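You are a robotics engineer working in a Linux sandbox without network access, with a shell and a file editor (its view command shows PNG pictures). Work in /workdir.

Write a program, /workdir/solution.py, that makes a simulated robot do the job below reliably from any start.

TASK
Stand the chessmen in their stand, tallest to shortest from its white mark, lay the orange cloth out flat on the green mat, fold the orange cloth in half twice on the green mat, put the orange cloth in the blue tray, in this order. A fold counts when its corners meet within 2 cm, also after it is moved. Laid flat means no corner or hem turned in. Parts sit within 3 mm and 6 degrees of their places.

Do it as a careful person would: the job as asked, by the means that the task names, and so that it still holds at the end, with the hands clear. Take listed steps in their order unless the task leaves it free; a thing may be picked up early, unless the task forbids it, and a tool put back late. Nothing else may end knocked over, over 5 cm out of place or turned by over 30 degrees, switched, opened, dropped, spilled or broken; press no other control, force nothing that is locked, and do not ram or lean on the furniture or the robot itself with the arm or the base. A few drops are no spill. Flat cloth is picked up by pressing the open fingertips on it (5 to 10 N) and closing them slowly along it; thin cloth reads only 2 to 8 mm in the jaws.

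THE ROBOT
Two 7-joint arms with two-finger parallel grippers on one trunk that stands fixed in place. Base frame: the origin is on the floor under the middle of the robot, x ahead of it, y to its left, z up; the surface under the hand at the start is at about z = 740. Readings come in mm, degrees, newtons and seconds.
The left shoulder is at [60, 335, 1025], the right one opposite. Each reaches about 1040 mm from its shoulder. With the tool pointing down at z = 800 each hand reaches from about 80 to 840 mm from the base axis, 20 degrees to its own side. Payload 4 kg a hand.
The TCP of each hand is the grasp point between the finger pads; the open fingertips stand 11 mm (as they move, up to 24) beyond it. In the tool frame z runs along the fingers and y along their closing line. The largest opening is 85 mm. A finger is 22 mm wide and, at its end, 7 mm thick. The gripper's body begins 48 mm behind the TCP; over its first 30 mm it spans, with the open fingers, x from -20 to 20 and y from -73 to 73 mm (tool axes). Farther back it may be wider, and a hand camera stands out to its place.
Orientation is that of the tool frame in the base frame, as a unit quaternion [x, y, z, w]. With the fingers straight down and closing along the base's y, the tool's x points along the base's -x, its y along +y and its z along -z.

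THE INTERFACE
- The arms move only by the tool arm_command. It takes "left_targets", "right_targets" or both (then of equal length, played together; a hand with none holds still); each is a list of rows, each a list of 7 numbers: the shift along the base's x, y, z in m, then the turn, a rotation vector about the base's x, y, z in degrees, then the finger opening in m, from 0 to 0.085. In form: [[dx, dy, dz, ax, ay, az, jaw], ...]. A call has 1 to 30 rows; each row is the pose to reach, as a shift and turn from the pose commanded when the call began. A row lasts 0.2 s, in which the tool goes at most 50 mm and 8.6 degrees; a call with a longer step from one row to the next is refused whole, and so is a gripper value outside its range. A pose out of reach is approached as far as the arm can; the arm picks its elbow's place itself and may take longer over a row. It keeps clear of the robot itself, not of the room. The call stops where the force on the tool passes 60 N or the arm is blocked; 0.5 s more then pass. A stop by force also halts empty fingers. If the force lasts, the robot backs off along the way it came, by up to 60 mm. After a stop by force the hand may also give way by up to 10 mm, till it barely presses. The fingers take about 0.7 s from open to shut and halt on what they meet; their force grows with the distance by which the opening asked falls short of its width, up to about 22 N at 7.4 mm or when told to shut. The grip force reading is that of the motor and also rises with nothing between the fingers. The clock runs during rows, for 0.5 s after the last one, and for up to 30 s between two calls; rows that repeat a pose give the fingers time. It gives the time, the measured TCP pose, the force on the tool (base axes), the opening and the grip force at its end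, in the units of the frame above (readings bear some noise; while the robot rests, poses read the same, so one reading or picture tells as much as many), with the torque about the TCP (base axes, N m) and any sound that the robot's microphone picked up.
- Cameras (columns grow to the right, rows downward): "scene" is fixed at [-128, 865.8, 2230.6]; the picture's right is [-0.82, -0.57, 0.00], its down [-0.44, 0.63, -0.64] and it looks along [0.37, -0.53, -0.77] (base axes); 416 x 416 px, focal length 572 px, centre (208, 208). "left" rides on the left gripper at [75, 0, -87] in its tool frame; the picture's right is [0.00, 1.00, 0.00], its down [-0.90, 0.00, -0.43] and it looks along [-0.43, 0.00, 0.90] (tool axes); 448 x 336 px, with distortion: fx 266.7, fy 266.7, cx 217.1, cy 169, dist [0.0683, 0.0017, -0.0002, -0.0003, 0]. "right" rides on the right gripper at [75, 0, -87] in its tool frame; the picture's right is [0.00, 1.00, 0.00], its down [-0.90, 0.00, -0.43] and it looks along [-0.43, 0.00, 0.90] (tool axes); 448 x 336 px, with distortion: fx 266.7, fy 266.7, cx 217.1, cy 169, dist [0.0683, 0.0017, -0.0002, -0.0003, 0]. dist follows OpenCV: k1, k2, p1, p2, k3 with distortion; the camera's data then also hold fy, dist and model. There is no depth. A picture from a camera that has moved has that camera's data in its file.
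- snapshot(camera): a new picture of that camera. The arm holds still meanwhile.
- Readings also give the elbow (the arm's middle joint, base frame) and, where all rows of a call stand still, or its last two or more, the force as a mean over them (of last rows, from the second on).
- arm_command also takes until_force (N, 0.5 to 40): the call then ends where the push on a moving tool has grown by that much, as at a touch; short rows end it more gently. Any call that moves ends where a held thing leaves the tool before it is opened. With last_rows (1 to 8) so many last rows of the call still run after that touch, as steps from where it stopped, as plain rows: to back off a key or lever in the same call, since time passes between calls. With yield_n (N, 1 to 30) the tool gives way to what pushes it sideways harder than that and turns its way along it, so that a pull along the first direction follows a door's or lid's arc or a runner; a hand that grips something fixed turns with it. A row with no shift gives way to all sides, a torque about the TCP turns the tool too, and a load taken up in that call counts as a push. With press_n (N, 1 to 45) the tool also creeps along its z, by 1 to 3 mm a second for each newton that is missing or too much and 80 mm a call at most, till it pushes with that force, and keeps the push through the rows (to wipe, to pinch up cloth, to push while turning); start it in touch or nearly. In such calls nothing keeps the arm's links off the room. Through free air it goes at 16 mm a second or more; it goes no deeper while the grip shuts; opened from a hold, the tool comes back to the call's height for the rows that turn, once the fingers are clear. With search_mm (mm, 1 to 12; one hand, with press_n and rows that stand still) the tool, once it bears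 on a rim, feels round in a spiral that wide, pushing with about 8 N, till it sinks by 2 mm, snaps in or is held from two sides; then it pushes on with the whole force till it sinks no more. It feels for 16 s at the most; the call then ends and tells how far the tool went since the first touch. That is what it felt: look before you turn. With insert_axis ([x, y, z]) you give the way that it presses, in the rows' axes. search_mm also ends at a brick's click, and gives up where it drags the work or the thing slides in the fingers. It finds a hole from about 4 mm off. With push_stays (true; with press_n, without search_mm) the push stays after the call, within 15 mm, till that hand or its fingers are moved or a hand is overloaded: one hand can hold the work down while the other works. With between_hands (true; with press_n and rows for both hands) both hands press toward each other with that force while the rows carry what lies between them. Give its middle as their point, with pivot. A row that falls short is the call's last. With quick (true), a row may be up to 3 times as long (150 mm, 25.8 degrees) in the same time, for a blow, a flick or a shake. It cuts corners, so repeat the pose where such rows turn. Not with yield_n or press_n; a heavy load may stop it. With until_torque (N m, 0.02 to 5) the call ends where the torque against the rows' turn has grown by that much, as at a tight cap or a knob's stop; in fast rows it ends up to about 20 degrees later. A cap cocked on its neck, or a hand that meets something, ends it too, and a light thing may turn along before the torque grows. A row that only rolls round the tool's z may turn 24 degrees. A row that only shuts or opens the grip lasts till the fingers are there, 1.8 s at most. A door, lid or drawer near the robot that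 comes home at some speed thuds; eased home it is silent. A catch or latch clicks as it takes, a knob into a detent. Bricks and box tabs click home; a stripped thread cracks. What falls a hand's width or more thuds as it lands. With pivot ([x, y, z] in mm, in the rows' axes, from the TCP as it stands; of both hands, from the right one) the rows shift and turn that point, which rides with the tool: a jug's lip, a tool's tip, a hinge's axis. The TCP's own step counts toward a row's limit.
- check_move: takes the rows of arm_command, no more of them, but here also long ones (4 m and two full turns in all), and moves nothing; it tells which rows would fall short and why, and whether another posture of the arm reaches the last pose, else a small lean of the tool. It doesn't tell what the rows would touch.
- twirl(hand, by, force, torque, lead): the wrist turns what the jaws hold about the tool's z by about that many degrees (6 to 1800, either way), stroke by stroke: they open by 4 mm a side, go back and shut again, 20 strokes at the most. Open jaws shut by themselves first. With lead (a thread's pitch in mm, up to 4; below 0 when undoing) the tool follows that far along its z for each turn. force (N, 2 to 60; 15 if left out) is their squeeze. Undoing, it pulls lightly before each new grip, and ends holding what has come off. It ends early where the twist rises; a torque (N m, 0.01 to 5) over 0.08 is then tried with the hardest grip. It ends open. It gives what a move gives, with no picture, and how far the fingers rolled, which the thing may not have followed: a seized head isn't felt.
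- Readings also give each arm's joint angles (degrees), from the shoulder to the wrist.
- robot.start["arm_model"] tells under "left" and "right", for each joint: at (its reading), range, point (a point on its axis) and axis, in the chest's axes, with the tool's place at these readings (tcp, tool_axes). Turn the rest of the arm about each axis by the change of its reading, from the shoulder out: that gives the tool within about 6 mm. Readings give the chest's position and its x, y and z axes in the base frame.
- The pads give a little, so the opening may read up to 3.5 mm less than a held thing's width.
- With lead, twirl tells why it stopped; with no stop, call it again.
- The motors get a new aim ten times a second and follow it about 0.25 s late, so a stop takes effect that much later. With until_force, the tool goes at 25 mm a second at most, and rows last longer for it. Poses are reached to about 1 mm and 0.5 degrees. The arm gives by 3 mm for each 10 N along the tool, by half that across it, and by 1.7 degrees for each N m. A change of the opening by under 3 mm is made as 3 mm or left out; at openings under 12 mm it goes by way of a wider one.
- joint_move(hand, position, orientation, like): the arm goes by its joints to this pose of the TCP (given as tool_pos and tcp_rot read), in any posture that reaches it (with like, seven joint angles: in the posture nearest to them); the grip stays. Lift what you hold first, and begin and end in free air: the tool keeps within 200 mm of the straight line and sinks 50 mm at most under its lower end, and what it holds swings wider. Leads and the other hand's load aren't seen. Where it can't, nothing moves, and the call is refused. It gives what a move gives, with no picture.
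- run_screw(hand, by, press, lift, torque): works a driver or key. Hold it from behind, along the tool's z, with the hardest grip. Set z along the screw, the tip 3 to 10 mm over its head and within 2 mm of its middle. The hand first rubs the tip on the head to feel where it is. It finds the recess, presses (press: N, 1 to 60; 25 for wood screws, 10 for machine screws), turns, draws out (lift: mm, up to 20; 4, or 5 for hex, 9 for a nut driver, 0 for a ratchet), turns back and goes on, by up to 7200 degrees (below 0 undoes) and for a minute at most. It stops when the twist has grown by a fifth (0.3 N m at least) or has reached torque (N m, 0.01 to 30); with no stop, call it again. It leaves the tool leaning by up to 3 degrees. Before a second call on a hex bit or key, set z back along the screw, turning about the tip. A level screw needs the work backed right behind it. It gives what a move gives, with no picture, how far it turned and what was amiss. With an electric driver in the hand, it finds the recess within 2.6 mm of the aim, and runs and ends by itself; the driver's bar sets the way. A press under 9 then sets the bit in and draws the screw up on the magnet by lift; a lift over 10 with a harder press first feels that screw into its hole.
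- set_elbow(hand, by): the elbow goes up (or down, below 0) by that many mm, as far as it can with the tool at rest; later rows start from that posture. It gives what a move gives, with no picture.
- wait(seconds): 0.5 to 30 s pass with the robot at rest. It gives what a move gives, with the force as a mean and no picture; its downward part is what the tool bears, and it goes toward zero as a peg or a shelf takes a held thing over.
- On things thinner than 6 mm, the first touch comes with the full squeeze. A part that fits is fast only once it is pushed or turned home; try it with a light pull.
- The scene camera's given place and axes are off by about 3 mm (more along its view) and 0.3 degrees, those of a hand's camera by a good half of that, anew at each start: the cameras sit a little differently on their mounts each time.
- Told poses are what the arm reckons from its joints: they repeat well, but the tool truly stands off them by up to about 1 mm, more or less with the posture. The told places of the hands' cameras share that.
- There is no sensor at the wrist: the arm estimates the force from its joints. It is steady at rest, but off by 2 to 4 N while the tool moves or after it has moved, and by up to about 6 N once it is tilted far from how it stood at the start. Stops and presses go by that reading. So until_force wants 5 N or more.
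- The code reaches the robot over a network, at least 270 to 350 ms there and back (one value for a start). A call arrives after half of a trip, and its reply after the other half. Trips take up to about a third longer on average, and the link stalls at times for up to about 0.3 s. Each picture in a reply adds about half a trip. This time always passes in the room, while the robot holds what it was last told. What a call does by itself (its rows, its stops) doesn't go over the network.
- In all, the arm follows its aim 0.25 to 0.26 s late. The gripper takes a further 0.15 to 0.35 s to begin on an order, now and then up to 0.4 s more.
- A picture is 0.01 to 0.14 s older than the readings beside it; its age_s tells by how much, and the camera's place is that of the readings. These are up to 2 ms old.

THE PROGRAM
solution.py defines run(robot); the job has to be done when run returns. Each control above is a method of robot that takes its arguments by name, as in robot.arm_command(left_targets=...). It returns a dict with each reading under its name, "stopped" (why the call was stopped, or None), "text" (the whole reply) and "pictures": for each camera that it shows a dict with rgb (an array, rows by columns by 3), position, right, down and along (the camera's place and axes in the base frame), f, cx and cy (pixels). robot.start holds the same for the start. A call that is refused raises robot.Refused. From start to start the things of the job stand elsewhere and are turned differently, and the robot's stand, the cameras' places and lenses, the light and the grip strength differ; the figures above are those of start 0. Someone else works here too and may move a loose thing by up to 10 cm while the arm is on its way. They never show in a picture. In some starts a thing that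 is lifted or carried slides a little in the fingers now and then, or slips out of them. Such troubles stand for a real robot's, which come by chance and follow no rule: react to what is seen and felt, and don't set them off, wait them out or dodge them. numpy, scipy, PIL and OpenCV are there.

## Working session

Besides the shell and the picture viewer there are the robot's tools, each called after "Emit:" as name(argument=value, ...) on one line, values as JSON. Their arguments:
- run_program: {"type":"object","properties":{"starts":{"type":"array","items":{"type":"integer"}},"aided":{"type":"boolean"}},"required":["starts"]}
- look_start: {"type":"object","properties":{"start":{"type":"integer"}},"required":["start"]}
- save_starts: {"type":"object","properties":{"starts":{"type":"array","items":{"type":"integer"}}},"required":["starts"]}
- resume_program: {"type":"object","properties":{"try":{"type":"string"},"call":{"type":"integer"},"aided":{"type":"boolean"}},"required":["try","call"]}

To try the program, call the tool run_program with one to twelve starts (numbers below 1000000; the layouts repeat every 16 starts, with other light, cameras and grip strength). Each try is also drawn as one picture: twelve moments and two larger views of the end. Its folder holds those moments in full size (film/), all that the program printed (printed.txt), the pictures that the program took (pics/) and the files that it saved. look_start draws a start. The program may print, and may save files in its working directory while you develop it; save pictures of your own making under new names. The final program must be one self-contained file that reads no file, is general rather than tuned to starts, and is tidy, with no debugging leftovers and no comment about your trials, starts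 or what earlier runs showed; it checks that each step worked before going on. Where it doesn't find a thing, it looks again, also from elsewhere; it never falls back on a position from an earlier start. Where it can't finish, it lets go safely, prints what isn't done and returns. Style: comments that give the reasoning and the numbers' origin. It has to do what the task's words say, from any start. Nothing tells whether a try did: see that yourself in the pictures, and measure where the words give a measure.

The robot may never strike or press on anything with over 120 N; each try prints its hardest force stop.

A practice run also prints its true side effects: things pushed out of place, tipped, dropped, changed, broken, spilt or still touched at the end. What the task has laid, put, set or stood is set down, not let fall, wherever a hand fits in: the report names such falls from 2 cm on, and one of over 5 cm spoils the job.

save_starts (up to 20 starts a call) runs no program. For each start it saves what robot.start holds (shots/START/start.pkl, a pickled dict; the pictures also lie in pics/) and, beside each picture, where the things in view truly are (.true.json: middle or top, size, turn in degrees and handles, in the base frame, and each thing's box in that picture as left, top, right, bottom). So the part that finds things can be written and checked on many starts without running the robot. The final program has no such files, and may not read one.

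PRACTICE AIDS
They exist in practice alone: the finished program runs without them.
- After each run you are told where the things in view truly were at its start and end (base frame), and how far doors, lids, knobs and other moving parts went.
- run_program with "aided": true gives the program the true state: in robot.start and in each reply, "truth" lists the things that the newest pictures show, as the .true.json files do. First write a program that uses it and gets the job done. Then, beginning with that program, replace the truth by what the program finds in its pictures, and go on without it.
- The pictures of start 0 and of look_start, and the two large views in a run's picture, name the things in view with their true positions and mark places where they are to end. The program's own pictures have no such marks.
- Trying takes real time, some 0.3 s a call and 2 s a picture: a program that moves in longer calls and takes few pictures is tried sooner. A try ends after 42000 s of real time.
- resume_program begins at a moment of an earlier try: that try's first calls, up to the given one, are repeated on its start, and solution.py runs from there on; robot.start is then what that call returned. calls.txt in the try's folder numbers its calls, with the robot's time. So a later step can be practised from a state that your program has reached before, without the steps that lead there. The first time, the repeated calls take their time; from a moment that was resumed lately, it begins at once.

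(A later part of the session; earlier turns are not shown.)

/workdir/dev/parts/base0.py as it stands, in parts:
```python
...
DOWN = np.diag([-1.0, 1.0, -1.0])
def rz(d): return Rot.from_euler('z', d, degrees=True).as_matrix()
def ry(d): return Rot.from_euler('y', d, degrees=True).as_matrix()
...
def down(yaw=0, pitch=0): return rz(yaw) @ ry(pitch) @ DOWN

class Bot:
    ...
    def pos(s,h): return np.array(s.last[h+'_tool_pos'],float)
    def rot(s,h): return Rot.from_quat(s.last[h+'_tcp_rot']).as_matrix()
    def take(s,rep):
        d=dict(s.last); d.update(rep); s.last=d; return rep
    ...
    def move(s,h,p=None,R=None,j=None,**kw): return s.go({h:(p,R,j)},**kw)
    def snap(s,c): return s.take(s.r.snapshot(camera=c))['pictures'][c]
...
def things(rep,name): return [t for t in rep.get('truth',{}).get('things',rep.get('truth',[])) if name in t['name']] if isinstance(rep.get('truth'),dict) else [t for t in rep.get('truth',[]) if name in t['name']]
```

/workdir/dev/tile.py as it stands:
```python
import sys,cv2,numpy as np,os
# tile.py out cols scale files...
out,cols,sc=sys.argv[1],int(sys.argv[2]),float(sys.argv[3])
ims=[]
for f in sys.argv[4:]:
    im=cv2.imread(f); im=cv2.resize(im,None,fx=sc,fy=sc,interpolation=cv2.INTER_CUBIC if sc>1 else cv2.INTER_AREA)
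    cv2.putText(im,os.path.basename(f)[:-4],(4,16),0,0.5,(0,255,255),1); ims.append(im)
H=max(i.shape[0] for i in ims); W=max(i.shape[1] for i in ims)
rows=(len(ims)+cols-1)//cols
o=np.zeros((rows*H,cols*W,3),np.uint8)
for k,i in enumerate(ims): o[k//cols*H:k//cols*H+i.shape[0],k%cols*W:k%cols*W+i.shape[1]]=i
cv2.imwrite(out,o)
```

View /workdir/dev/v.png

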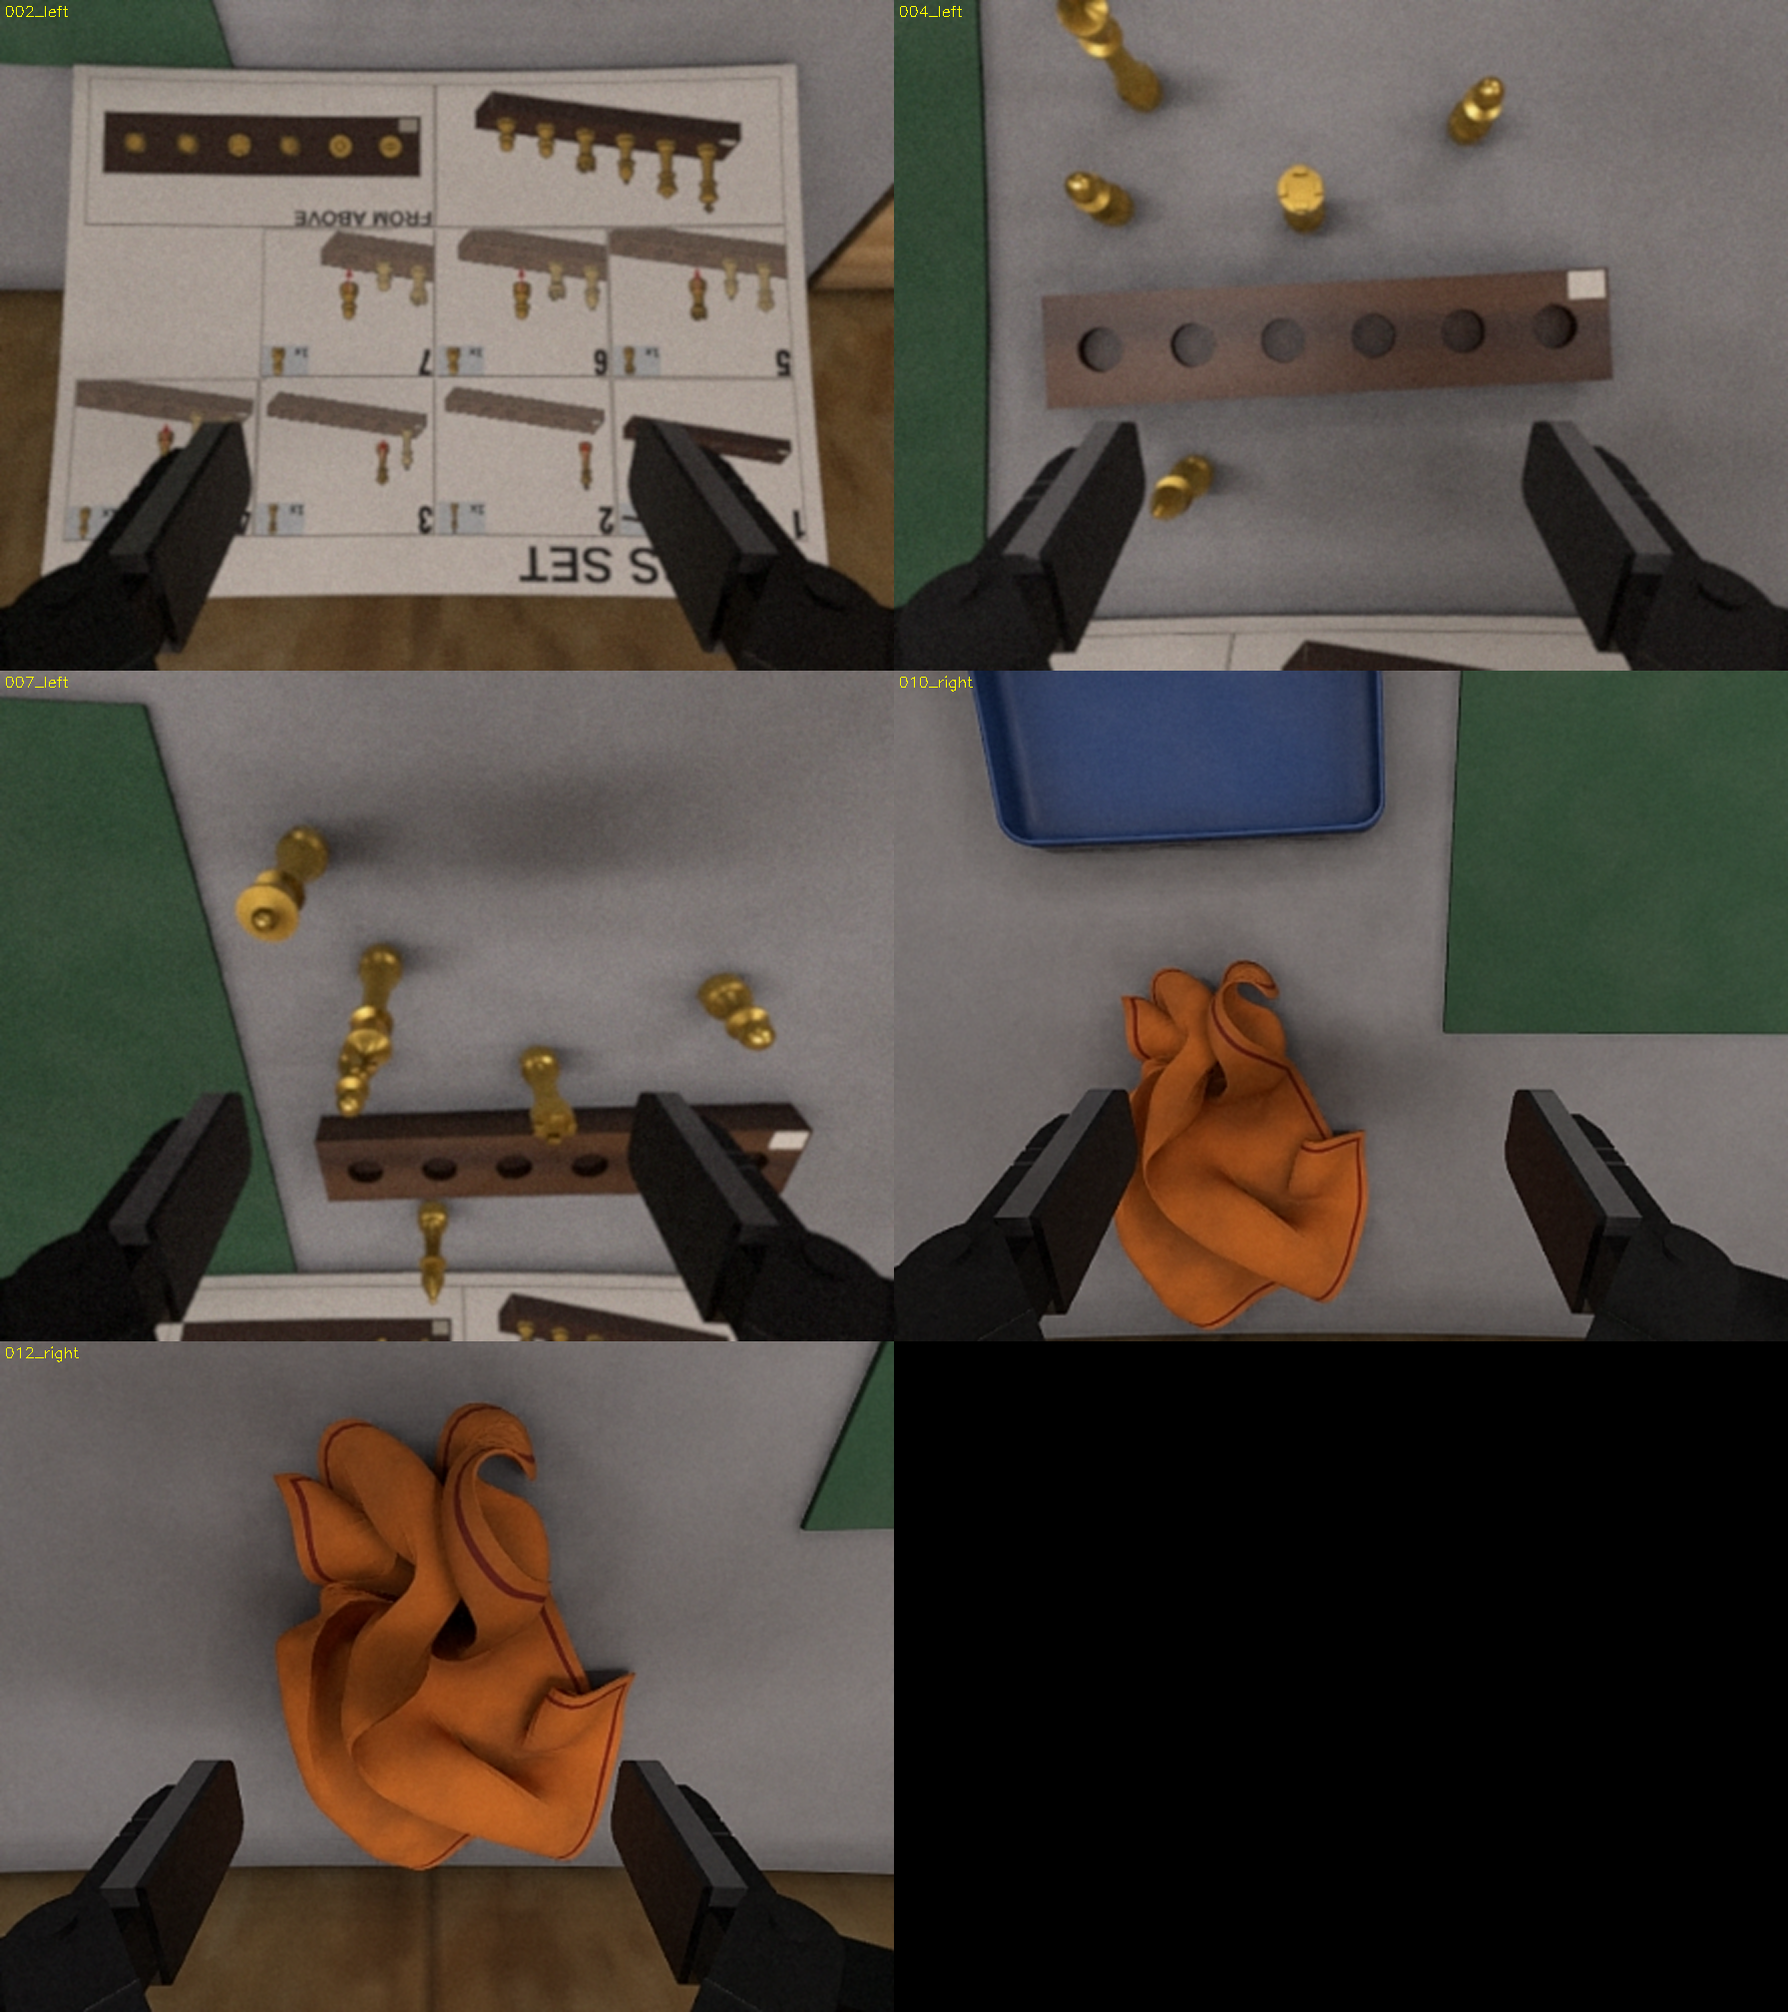

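View /workdir/runs/002_start0/film.png

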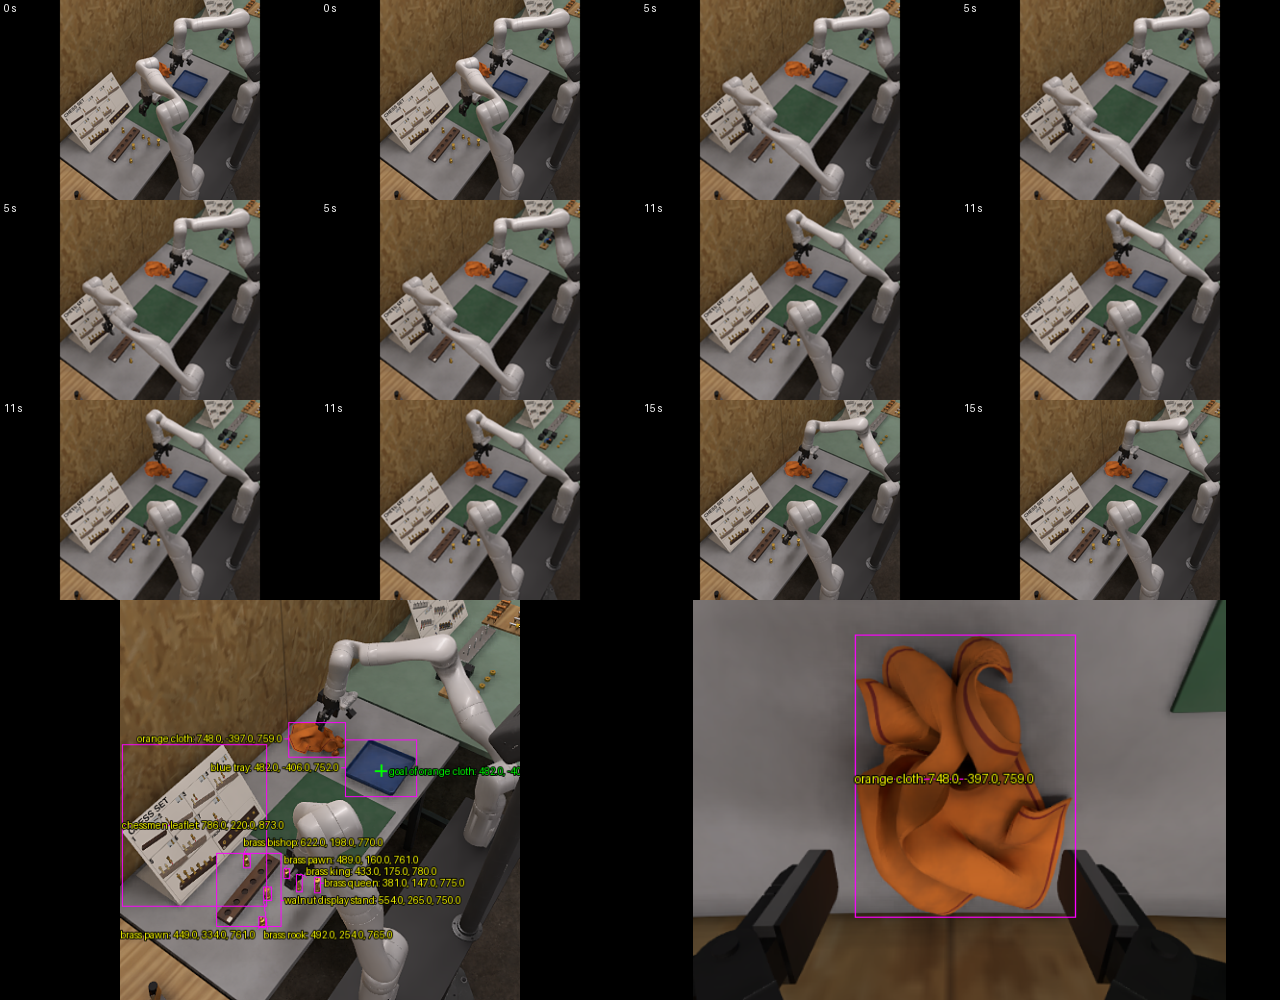

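```bash
cd /workdir && cat >> dev/parts/base0.py <<'E'
def cloth(rep):
    t=things(rep,'cloth'); return t[0] if t else None
def show(b,tag,h='right'):
    r=b.last; c=cloth(r)
    print(tag,'t',r['clock'],h,r[h+'_tool_pos'],'F',r[h+'_wrist_force'],'w',r[h+'_width'],r[h+'_finger_force'],'stop',r['stopped'],'| cloth',c and (c['own_corners'],c['top_z'],c['lies_open']),'real %.0f'%(time.time()-T0))
    for l in r['text'].split('\n'):
        if not l.startswith(('left_','right_','chest','clock','taken')) and 'joints allow' not in l: print('    >',l)
T0=time.time()
E
cat dev/parts/base0.py > solution.py; cat >> solution.py <<'E'
def run(robot):
    b=Bot(robot)
    cl=cloth(robot.start)
    c=np.array(cl['own_corners'][3]); d=np.array(cl['centre'])-c; d[2]=0; d/=np.linalg.norm(d)
    p=c+d*15
    b.move('right',[p[0],p[1],830],down(0),40); show(b,'above')
    b.snap('right')
    b.move('right',[p[0],p[1],775],down(0),40); show(b,'low')
    b.move('right',[p[0],p[1],750],down(0),40,step=5,until_force=6); show(b,'touch')
    b.snap('right')
    rep=b.take(robot.arm_command(right_targets=[[0,0,0,0,0,0,j/1000] for j in [40,40,35,30,25,20,15,10,5,0,0,0]],press_n=7)); b.jaw['right']=0; show(b,'pinch')
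    b.snap('right')
    b.move('right',[p[0],p[1],900],down(0)); show(b,'lift')
    b.snap('right')
    b.move('right',[p[0]-100,p[1],1150],down(0)); show(b,'lift')
    b.move('right',[520,-150,1220],down(0)); show(b,'lift')
    b.snap('right'); b.snap('scene'); show(b,'hang')
    R=rz(-90)@ry(-60)@DOWN
    b.move('left',[500,180,1000],R); show(b,'left','left'); print(b.last['left_joint angles'])
    b.snap('left'); show(b,'hang')
E
```

```text
(no output)
```

Emit:
run_program(starts=[0], aided=true)

```text
start 0: the program ran to its end; ended at 26 s after 15 calls; force stops 0; side effects: polishing cloth is still touched; picture: runs/003_start0/film.png
truly, at the start (base frame, mm): walnut display stand middle [554.0, 265.0, 750.0], turned -87.0 degrees; brass king middle [433.0, 175.0, 780.0], turned -81.0 degrees; brass queen middle [381.0, 147.0, 775.0], turned 129.0 degrees; brass bishop middle [622.0, 198.0, 770.0], turned -60.0 degrees; brass rook middle [492.0, 254.0, 765.0], turned 3.0 degrees; brass pawn middle [489.0, 160.0, 761.0], turned -56.0 degrees; brass pawn middle [449.0, 334.0, 761.0], turned 17.0 degrees; orange cloth middle [748.0, -397.0, 759.0], its own corners [[668.0, -360.0, 741.0], [669.0, -449.0, 754.0], [839.0, -386.0, 751.0], [753.0, -307.0, 746.0]], 31% lying open; green mat top [512.0, -80.0, 744.0], turned 90.0 degrees; blue tray top [482.0, -406.0, 744.0], turned 93.0 degrees; blue tray middle [482.0, -406.0, 752.0], turned -87.0 degrees; chessmen leaflet middle [786.0, 220.0, 873.0], turned -90.0 degrees
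truly, at the end (base frame, mm): walnut display stand middle [554.0, 265.0, 750.0], turned -87.0 degrees; brass king middle [433.0, 175.0, 780.0], turned -81.0 degrees; brass queen middle [381.0, 147.0, 775.0], turned 129.0 degrees; brass bishop middle [622.0, 198.0, 770.0], turned -60.0 degrees; brass rook middle [492.0, 254.0, 765.0], turned 3.0 degrees; brass pawn middle [489.0, 160.0, 761.0], turned -56.0 degrees; orange cloth middle [546.0, -157.0, 1018.0], its own corners [[523.0, -106.0, 964.0], [574.0, -204.0, 833.0], [515.0, -147.0, 934.0], [532.0, -155.0, 1176.0]], 18% lying open; green mat top [512.0, -80.0, 744.0], turned 90.0 degrees; blue tray top [482.0, -406.0, 744.0], turned 93.0 degrees; chessmen leaflet middle [786.0, 220.0, 873.0], turned -90.0 degrees
orce on the tool changed by as much as was asked; the commanded pose now lies on the row's line, as far along as the tool got
touch t 6.4 right [752.2, -321.9, 764.7] F [-0.1, -0.6, 2.4] w 40.0 0.2 stop stopped in row 5 (right hand): the force on the tool changed by as much as was asked; the commanded pose now lies on the row's line, as far along as the tool got | cloth ([[667.0, -360.0, 741.0], [669.0, -449.0, 754.0], [839.0, -386.0, 751.0], [764.0, -302.0, 741.0]], 802.0, 0.31) real 8
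    > stopped in row 5 (right hand): the force on the tool changed by as much as was asked; the commanded pose now lies on the row's line, as far along as the tool got
pinch t 11.6 right [753.2, -320.8, 766.6] F [-1.1, 0.9, 7.5] w 4.0 21.8 stop None | cloth ([[666.0, -360.0, 741.0], [669.0, -448.0, 756.0], [841.0, -385.0, 751.0], [756.0, -305.0, 741.0]], 799.0, 0.33) real 24
lift t 14.3 right [751.2, -322.3, 895.6] F [-0.1, 0.0, 0.0] w 2.0 21.8 stop None | cloth ([[664.0, -361.0, 741.0], [667.0, -445.0, 758.0], [850.0, -369.0, 741.0], [760.0, -317.0, 852.0]], 886.0, 0.33) real 33
lift t 17.6 right [654.3, -322.1, 1139.3] F [1.7, 0.3, -0.3] w 2.0 21.6 stop None | cloth ([[674.0, -279.0, 886.0], [711.0, -380.0, 755.0], [648.0, -325.0, 854.0], [667.0, -326.0, 1096.0]], 1129.0, 0.17) real 41
    > right hand out of reach, approached as far as the arm can: row 7 (row 7: joint 6, 7 at its end (1 is at the shoulder); short by 11.0 mm and 0.0 degrees)
lift t 19.9 right [519.9, -150.3, 1220.2] F [0.1, 0.0, 0.1] w 2.0 21.3 stop None | cloth ([[501.0, -89.0, 970.0], [573.0, -195.0, 832.0], [506.0, -136.0, 936.0], [531.0, -155.0, 1176.0]], 1210.0, 0.18) real 46
hang t 19.9 right [519.9, -150.3, 1220.2] F [0.1, 0.0, 0.1] w 2.0 21.3 stop None | cloth ([[517.0, -93.0, 968.0], [573.0, -202.0, 832.0], [511.0, -142.0, 934.0], [532.0, -155.0, 1176.0]], 1210.0, 0.18) real 49
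left t 25.3 left [490.5, 175.6, 1010.7] F [0.1, -0.4, 1.3] w 85.2 0.0 stop None | cloth ([[522.0, -106.0, 964.0], [575.0, -203.0, 833.0], [515.0, -146.0, 934.0], [532.0, -155.0, 1176.0]], 1210.0, 0.18) real 57
    > left hand out of reach, approached as far as the arm can: row 13 (row 13: joint 6, 7 at its end (1 is at the shoulder); short by 9.0 mm and 8.0 degrees)
[-17.2, 109.1, -169.2, 107.6, 86.0, 117.4, 175.2]
hang t 25.3 right [520.2, -150.8, 1220.0] F [0.3, 0.1, 0.4] w 2.0 21.9 stop None | cloth ([[523.0, -107.0, 964.0], [575.0, -203.0, 833.0], [515.0, -148.0, 934.0], [532.0, -155.0, 1176.0]], 1210.0, 0.18) real 58
```

```bash
cd /workdir && python3 dev/tile.py dev/v.png 3 1.25 $(ls runs/003_start0/pics/*.png | tail -n +4); ls runs/003_start0/pics/*.png
```

```text
runs/003_start0/pics/000_left.png
runs/003_start0/pics/000_right.png
runs/003_start0/pics/000_scene.png
runs/003_start0/pics/002_right.png
runs/003_start0/pics/006_right.png
runs/003_start0/pics/009_right.png
runs/003_start0/pics/011_right.png
runs/003_start0/pics/015_right.png
runs/003_start0/pics/016_scene.png
runs/003_start0/pics/018_left.png
```

View /workdir/dev/v.png

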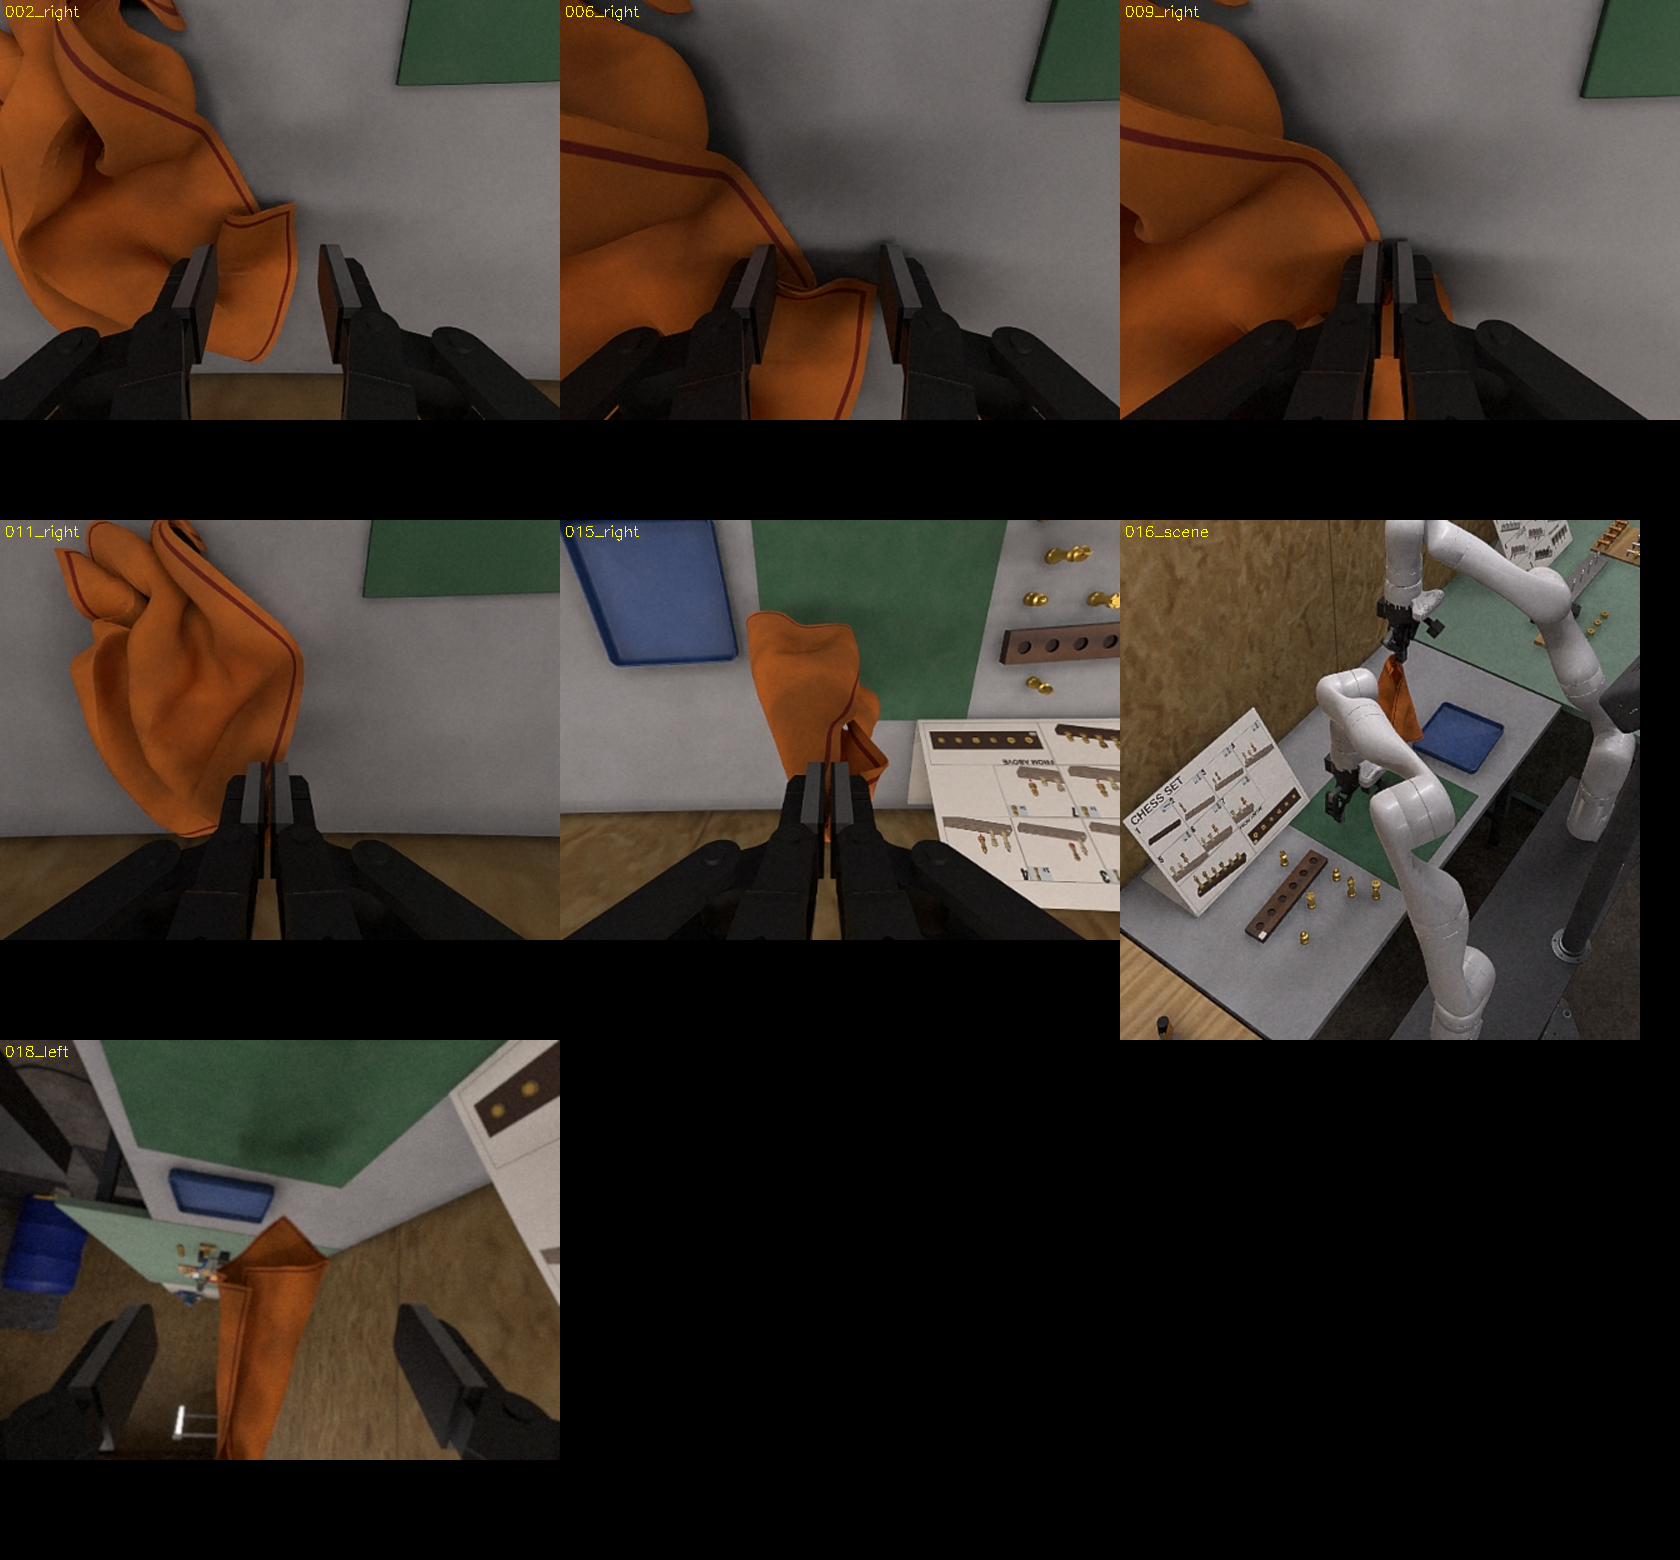

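```bash
cd /workdir && cat runs/003_start0/calls.txt | tr '\n' ';'; cat > dev/kin.py <<'E'
import pickle, numpy as np
from scipy.spatial.transform import Rotation as Rot
from scipy.optimize import least_squares
S=pickle.load(open('/workdir/shots/0/start.pkl','rb'))
DOWN = np.diag([-1.0, 1.0, -1.0])
def rz(d): return Rot.from_euler('z', d, degrees=True).as_matrix()
def ry(d): return Rot.from_euler('y', d, degrees=True).as_matrix()
def rx(d): return Rot.from_euler('x', d, degrees=True).as_matrix()
def fk(h,q):
    m=S['arm_model'][h]; R=np.eye(3); t=np.zeros(3); pts=[]
    for p,a,d in zip(m['point'],m['axis'],np.array(q)-m['at']):
        p=np.array(p); pts.append(R@p+t)
        r=Rot.from_rotvec(np.array(a)/np.linalg.norm(a)*np.radians(d)).as_matrix()
        t=t+R@(p-r@p); R=R@r
    c=np.array(S['chest position'])
    return R@np.array(m['tcp'])+t+c, R@np.array(m['tool_axes']).T, np.array(pts)+c
def ik(h,p,R,q0=None,wel=0.02):
    m=S['arm_model'][h]; rg=np.array(m['range']); q0=np.array(m['at'] if q0 is None else q0,float)
    def f(q):
        P,Q,pts=fk(h,q)
        return np.r_[P-p,Rot.from_matrix(Q@R.T).as_rotvec(degrees=True)*3,wel*(q-q0)*[1,1,1,0,0,0,0]]
    r=least_squares(f,np.clip(q0,rg[:,0]+3,rg[:,1]-3),bounds=(rg[:,0]+1,rg[:,1]-1))
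    return r.x,np.linalg.norm(r.fun[:6]),fk(h,r.x)[2][3]
if __name__=='__main__':
    np.set_printoptions(precision=0,suppress=True,linewidth=200)
    for h in('left','right'):
        for p in([400,0,770],[650,0,770],[400,300*(1 if h=='left' else -1),770],[750,300*(1 if h=='left' else -1),770],[550,0,1160]):
            q,e,el=ik(h,p,rz(60 if h=='left' else -60)@DOWN); print(h,p,q,round(e,1),el)
E
python3 dev/kin.py
cat dev/parts/base0.py > solution.py; cat >> solution.py <<'E'
def run(robot):
    b=Bot(robot); b.jaw['right']=0
    b.move('right',[440,-180,1150],down(0)); b.snap('right'); show(b,'a')
    b.move('right',[470,-180,1090],down(0)); 
    b.move('right',[620,-160,900],down(0)); 
    b.move('right',[750,-140,775],down(0)); b.snap('right'); show(b,'b')
    b.move('left',[530,-20,1000],down(0)); b.snap('left'); show(b,'c','left')
E
```

```text
1 2.7 s arm_command;2 3.0 s snapshot;3 4.5 s arm_command;4 6.4 s arm_command;5 6.7 s snapshot;6 11.6 s arm_command;7 11.9 s snapshot;8 14.3 s arm_command;9 14.7 s snapshot;10 17.6 s arm_command;11 19.9 s arm_command;12 20.2 s snapshot;13 20.8 s snapshot;14 25.3 s arm_command;15 25.6 s snapshot;left [400, 0, 770] [ 21.  50. -37. 100.  41.  45.  42.] 0.0 [ 359.  221. 1299.]
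left [650, 0, 770] [ 19.  69. -32.  45.  31.  72.  78.] 0.0 [ 433.  206. 1176.]
left [400, 300, 770] [-12.  37. -24. 126.  35.  24.  80.] 0.0 [ 301.  390. 1364.]
left [750, 300, 770] [ -5.  71. -27.  39.  27.  74. 108.] 0.0 [ 455.  370. 1163.]
left [550, 0, 1160] [ 34.  46.  -2.  16.   2. 116.  86.] 6.8 [ 313.  169. 1319.]
right [400, 0, 770] [ 13.  57. -53.  99.  56.  54.  30.] 0.0 [ 403. -259. 1259.]
right [650, 0, 770] [ 15.  73. -49.  45.  48.  76.  72.] 0.0 [ 450. -232. 1149.]
right [400, -300, 770] [-26.  43. -44. 125.  56.  35.  60.] 0.0 [ 312. -461. 1335.]
right [750, -300, 770] [ -9.  75. -46.  38.  45.  78. 102.] 0.0 [ 458. -400. 1141.]
right [550, 0, 1160] [ 33.  46.  -3.  16.   2. 116.  86.] 6.7 [ 314. -169. 1319.]
```

Emit:
resume_program(try="003_start0", call=12, aided=true)

```text
start 0: the program ran to its end; ended at 34 s after 8 calls; force stops 0; side effects: polishing cloth is still touched; picture: runs/004_start0/film.png
truly, at the start (base frame, mm): walnut display stand middle [554.0, 265.0, 750.0], turned -87.0 degrees; brass king middle [433.0, 175.0, 780.0], turned -81.0 degrees; brass queen middle [381.0, 147.0, 775.0], turned 129.0 degrees; brass bishop middle [622.0, 198.0, 770.0], turned -60.0 degrees; brass rook middle [492.0, 254.0, 765.0], turned 3.0 degrees; brass pawn middle [489.0, 160.0, 761.0], turned -56.0 degrees; brass pawn middle [449.0, 334.0, 761.0], turned 17.0 degrees; orange cloth middle [748.0, -397.0, 759.0], its own corners [[668.0, -360.0, 741.0], [669.0, -449.0, 754.0], [839.0, -386.0, 751.0], [753.0, -307.0, 746.0]], 31% lying open; green mat top [512.0, -80.0, 744.0], turned 90.0 degrees; blue tray top [482.0, -406.0, 744.0], turned 93.0 degrees; blue tray middle [482.0, -406.0, 752.0], turned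 -87.0 degrees; chessmen leaflet middle [786.0, 220.0, 873.0], turned -90.0 degrees
truly, at the end (base frame, mm): walnut display stand middle [554.0, 265.0, 750.0], turned -87.0 degrees; brass king middle [433.0, 175.0, 780.0], turned -81.0 degrees; brass queen middle [381.0, 147.0, 775.0], turned 129.0 degrees; brass bishop middle [622.0, 198.0, 770.0], turned -60.0 degrees; brass rook middle [492.0, 254.0, 765.0], turned 3.0 degrees; brass pawn middle [489.0, 160.0, 761.0], turned -56.0 degrees; brass pawn middle [449.0, 334.0, 761.0], turned 17.0 degrees; orange cloth middle [632.0, -190.0, 759.0], its own corners [[557.0, -154.0, 757.0], [531.0, -266.0, 763.0], [538.0, -177.0, 763.0], [751.0, -150.0, 742.0]], 34% lying open; green mat top [512.0, -80.0, 744.0], turned 90.0 degrees; blue tray top [482.0, -406.0, 744.0], turned 93.0 degrees; chessmen leaflet middle [786.0, 220.0, 873.0], turned -90.0 degrees; blue tray middle [482.0, -406.0, 752.0], turned -87.0 degrees
a t 22.8 right [440.6, -179.4, 1150.9] F [1.3, -0.1, -0.6] w 2.0 21.7 stop None | cloth ([[451.0, -144.0, 892.0], [481.0, -232.0, 763.0], [441.0, -160.0, 864.0], [452.0, -184.0, 1107.0]], 1141.0, 0.17) real 55
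b t 29.6 right [750.2, -139.7, 774.5] F [-0.8, 0.3, 0.8] w 2.0 21.5 stop None | cloth ([[557.0, -154.0, 757.0], [531.0, -266.0, 763.0], [538.0, -177.0, 763.0], [751.0, -150.0, 742.0]], 783.0, 0.34) real 76
c t 32.8 left [530.1, -20.4, 1000.7] F [-0.2, -0.2, -1.5] w 85.2 0.0 stop None | cloth ([[557.0, -154.0, 757.0], [531.0, -266.0, 763.0], [538.0, -177.0, 763.0], [751.0, -150.0, 742.0]], 783.0, 0.34) real 86
```

```bash
cd /workdir && python3 dev/tile.py dev/v.png 3 1.25 $(ls runs/004_start0/pics/*.png | tail -n 3); ls runs/004_start0/pics/*.png; cat runs/004_start0/calls.txt | tail -9
```

```text
runs/004_start0/pics/016_right.png
runs/004_start0/pics/019_right.png
runs/004_start0/pics/024_right.png
runs/004_start0/pics/026_left.png
12 20.2 s snapshot
13 22.8 s arm_command
14 23.1 s snapshot
15 24.6 s arm_command
16 27.4 s arm_command
17 29.6 s arm_command
18 30.0 s snapshot
19 32.8 s arm_command
20 33.1 s snapshot
```

View /workdir/dev/v.png

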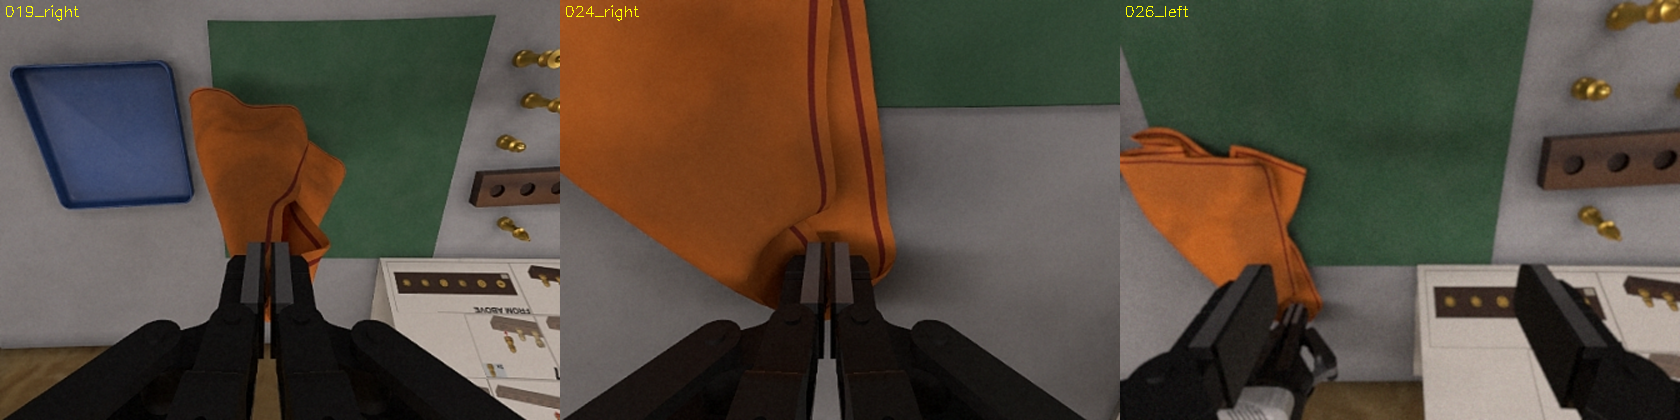

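```bash
cd /workdir && cat >> dev/parts/base0.py <<'E'
def path(b, ways, step=45, turn=8, hold=0, **kw):
    """ways: {hand:[(p,R,j),...]} equal length"""
    hs=list(ways); cur={h:(b.pos(h),b.rot(h),b.jaw[h]) for h in hs}; seq={h:[] for h in hs}
    for k in range(len(ways[hs[0]])):
        n=1; seg={}
        for h in hs:
            p,R,j=ways[h][k]; p0,R0,j0=cur[h]
            p=p0 if p is None else np.array(p,float); R=R0 if R is None else R; j=j0 if j is None else j
            w=Rot.from_matrix(R@R0.T).as_rotvec(degrees=True)
            n=max(n,math.ceil(np.linalg.norm(p-p0)/step),math.ceil(np.linalg.norm(w)/turn)); seg[h]=(p0,R0,p,w,j); cur[h]=(p,R,j)
        for h in hs:
            p0,R0,p,w,j=seg[h]
            seq[h]+=[(p0+(p-p0)*i/n,Rot.from_rotvec(w*i/n,degrees=True).as_matrix()@R0,j) for i in range(1,n+1)]
    for h in hs: seq[h]+=[seq[h][-1]]*hold; b.jaw[h]=cur[h][2]
    for i in range(0,len(seq[hs[0]]),30):
        rows={h+'_targets':[list((p-b.pos(h))/1000)+list(Rot.from_matrix(R@b.rot(h).T).as_rotvec(degrees=True))+[j/1000] for p,R,j in seq[h][i:i+30]] for h in hs}
        rep=b.take(b.r.arm_command(**rows,**kw))
        if rep['stopped']: print('stopped',rep['stopped']); break
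    return rep
def corners(b): return np.array(cloth(b.last)['own_corners'])
def yaw_for(h,ang):
    # closing line at angle ang (deg, base) -> yaw in the hand's range
    y=(ang-90)%180
    return y if h=='left' else (y-180 if y>0 else 0)
def pinch(b,goals,z=744,op=36,press=7):
    path(b,{h:[([p[0],p[1],z+70],down(y),op)] for h,(p,y) in goals.items()})
    path(b,{h:[([p[0],p[1],z+25],down(y),op)] for h,(p,y) in goals.items()},step=20)
    for h in goals:
        b.take(b.r.arm_command(**{h+'_targets':[[0,0,0,0,0,0,j/1000] for j in [op,op,op]+list(np.linspace(op,0,7)[1:])+[0]]},press_n=press)); b.jaw[h]=0
        show(b,'pinch',h)
def ang(v): return math.degrees(math.atan2(v[1],v[0]))
def unit(v): v=np.array(v,float); return v/np.linalg.norm(v)
E
cat dev/parts/base0.py > solution.py; cat >> solution.py <<'E'
def run(robot):
    b=Bot(robot); b.jaw['right']=0
    M=np.array([512,-80.])
    b.move('left',[400,300,1050],down(30))
    b.move('right',[400,-10,1160],down(0,-10),hold=3); b.snap('right'); show(b,'a')
    path(b,{'right':[([410,-20,1100],down(0,-10),0),([500,-80,1000],down(0,-10),0),([660,-190,850],down(0,-10),0)]}); show(b,'b')
    c=corners(b)[1]
    b.move('left',[c[0]+20,c[1],900],down(30)); b.snap('left'); show(b,'c','left')
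    c=corners(b)[1]; d=unit(b.pos('right')[:2]-c[:2])
    p=c[:2]+d*22
    pinch(b,{'left':(p,yaw_for('left',ang(d)+90))}); b.snap('left')
    path(b,{'left':[([p[0],p[1],850],None,0),([512,80,1050],down(90),0)],'right':[(None,None,0),([512,-240,1050],down(-90),0)]},hold=3); show(b,'d'); b.snap('left'); b.snap('scene')
    for g in (340,355):
        path(b,{'left':[([512,-80+g/2,1050],down(90),0)],'right':[([512,-80-g/2,1050],down(-90),0)]},hold=3); show(b,'e'); show(b,'e','left'); b.snap('left')
    b.snap('scene')
E
```

```text
(no output)
```

Emit:
resume_program(try="003_start0", call=12, aided=true)

```text
start 0: the program ran to its end; ended at 60 s after 18 calls; force stops 0; side effects: polishing cloth is still touched; picture: runs/005_start0/film.png
truly, at the start (base frame, mm): walnut display stand middle [554.0, 265.0, 750.0], turned -87.0 degrees; brass king middle [433.0, 175.0, 780.0], turned -81.0 degrees; brass queen middle [381.0, 147.0, 775.0], turned 129.0 degrees; brass bishop middle [622.0, 198.0, 770.0], turned -60.0 degrees; brass rook middle [492.0, 254.0, 765.0], turned 3.0 degrees; brass pawn middle [489.0, 160.0, 761.0], turned -56.0 degrees; brass pawn middle [449.0, 334.0, 761.0], turned 17.0 degrees; orange cloth middle [748.0, -397.0, 759.0], its own corners [[668.0, -360.0, 741.0], [669.0, -449.0, 754.0], [839.0, -386.0, 751.0], [753.0, -307.0, 746.0]], 31% lying open; green mat top [512.0, -80.0, 744.0], turned 90.0 degrees; blue tray top [482.0, -406.0, 744.0], turned 93.0 degrees; blue tray middle [482.0, -406.0, 752.0], turned -87.0 degrees; chessmen leaflet middle [786.0, 220.0, 873.0], turned -90.0 degrees
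truly, at the end (base frame, mm): walnut display stand middle [554.0, 265.0, 750.0], turned -87.0 degrees; brass king middle [433.0, 175.0, 780.0], turned -81.0 degrees; brass queen middle [381.0, 147.0, 775.0], turned 129.0 degrees; brass bishop middle [622.0, 198.0, 770.0], turned -60.0 degrees; brass rook middle [492.0, 254.0, 765.0], turned 3.0 degrees; brass pawn middle [489.0, 160.0, 761.0], turned -56.0 degrees; brass pawn middle [449.0, 334.0, 761.0], turned 17.0 degrees; orange cloth middle [515.0, -69.0, 990.0], its own corners [[449.0, -76.0, 900.0], [512.0, 133.0, 997.0], [541.0, -70.0, 865.0], [527.0, -251.0, 1022.0]], 24% lying open; blue tray top [482.0, -406.0, 744.0], turned 93.0 degrees; blue tray middle [482.0, -406.0, 752.0], turned -87.0 degrees; chessmen leaflet middle [786.0, 220.0, 873.0], turned -90.0 degrees
a t 24.7 right [399.7, -10.0, 1160.0] F [0.7, 0.5, 0.8] w 2.0 21.5 stop None | cloth ([[391.0, 36.0, 908.0], [462.0, -45.0, 776.0], [393.0, 0.0, 881.0], [418.0, -16.0, 1119.0]], 1151.0, 0.18) real 12
b t 29.3 right [659.6, -188.8, 850.8] F [1.0, 0.1, -0.2] w 2.0 21.5 stop None | cloth ([[538.0, -42.0, 750.0], [460.0, -50.0, 745.0], [509.0, -57.0, 748.0], [680.0, -196.0, 812.0]], 842.0, 0.41) real 23
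c t 32.7 left [480.8, -49.4, 901.3] F [-0.4, -0.1, -1.0] w 85.2 0.0 stop None | cloth ([[538.0, -42.0, 750.0], [460.0, -50.0, 745.0], [509.0, -57.0, 748.0], [680.0, -196.0, 813.0]], 842.0, 0.41) real 33
pinch t 48.7 left [480.1, -63.5, 769.6] F [0.4, -0.1, 6.8] w 4.8 2.7 stop None | cloth ([[542.0, -40.0, 751.0], [432.0, -53.0, 747.0], [515.0, -52.0, 746.0], [680.0, -196.0, 813.0]], 843.0, 0.4) real 77
d t 53.5 right [511.1, -238.3, 1050.4] F [1.4, 2.9, 0.4] w 2.0 21.8 stop None | cloth ([[395.0, -74.0, 910.0], [511.0, 120.0, 995.0], [520.0, -70.0, 839.0], [511.0, -231.0, 1018.0]], 1039.0, 0.33) real 97
e t 56.2 right [512.7, -249.0, 1050.8] F [0.7, 5.0, 0.6] w 2.0 22.0 stop None | cloth ([[433.0, -77.0, 897.0], [512.0, 128.0, 998.0], [523.0, -61.0, 843.0], [513.0, -238.0, 1027.0]], 1038.0, 0.26) real 109
e t 56.2 left [511.7, 88.5, 1049.6] F [0.2, -4.9, -1.4] w 2.0 21.5 stop None | cloth ([[433.0, -77.0, 897.0], [512.0, 128.0, 998.0], [523.0, -61.0, 843.0], [513.0, -238.0, 1027.0]], 1038.0, 0.26) real 109
e t 58.4 right [511.7, -256.0, 1050.0] F [1.3, 7.4, 0.4] w 2.0 21.5 stop None | cloth ([[433.0, -74.0, 909.0], [512.0, 134.0, 997.0], [552.0, -70.0, 866.0], [527.0, -251.0, 1022.0]], 1036.0, 0.28) real 117
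e t 58.4 left [511.5, 96.3, 1049.9] F [0.6, -7.7, -1.6] w 2.0 21.9 stop None | cloth ([[433.0, -74.0, 909.0], [512.0, 134.0, 997.0], [552.0, -70.0, 866.0], [527.0, -251.0, 1022.0]], 1036.0, 0.28) real 117
```

```bash
cd /workdir && python3 dev/tile.py dev/v.png 4 1 $(ls runs/005_start0/pics/*.png | tail -n 8); cat runs/005_start0/calls.txt | tail -18 | tr '\n' ';'
```

```text
13 22.2 s arm_command;14 24.7 s arm_command;15 25.0 s snapshot;16 29.3 s arm_command;17 32.7 s arm_command;18 33.0 s snapshot;19 38.0 s arm_command;20 40.4 s arm_command;21 48.7 s arm_command;22 49.0 s snapshot;23 53.5 s arm_command;24 53.9 s snapshot;25 54.4 s snapshot;26 56.2 s arm_command;27 56.5 s snapshot;28 58.4 s arm_command;29 58.8 s snapshot;30 59.3 s snapshot;
```

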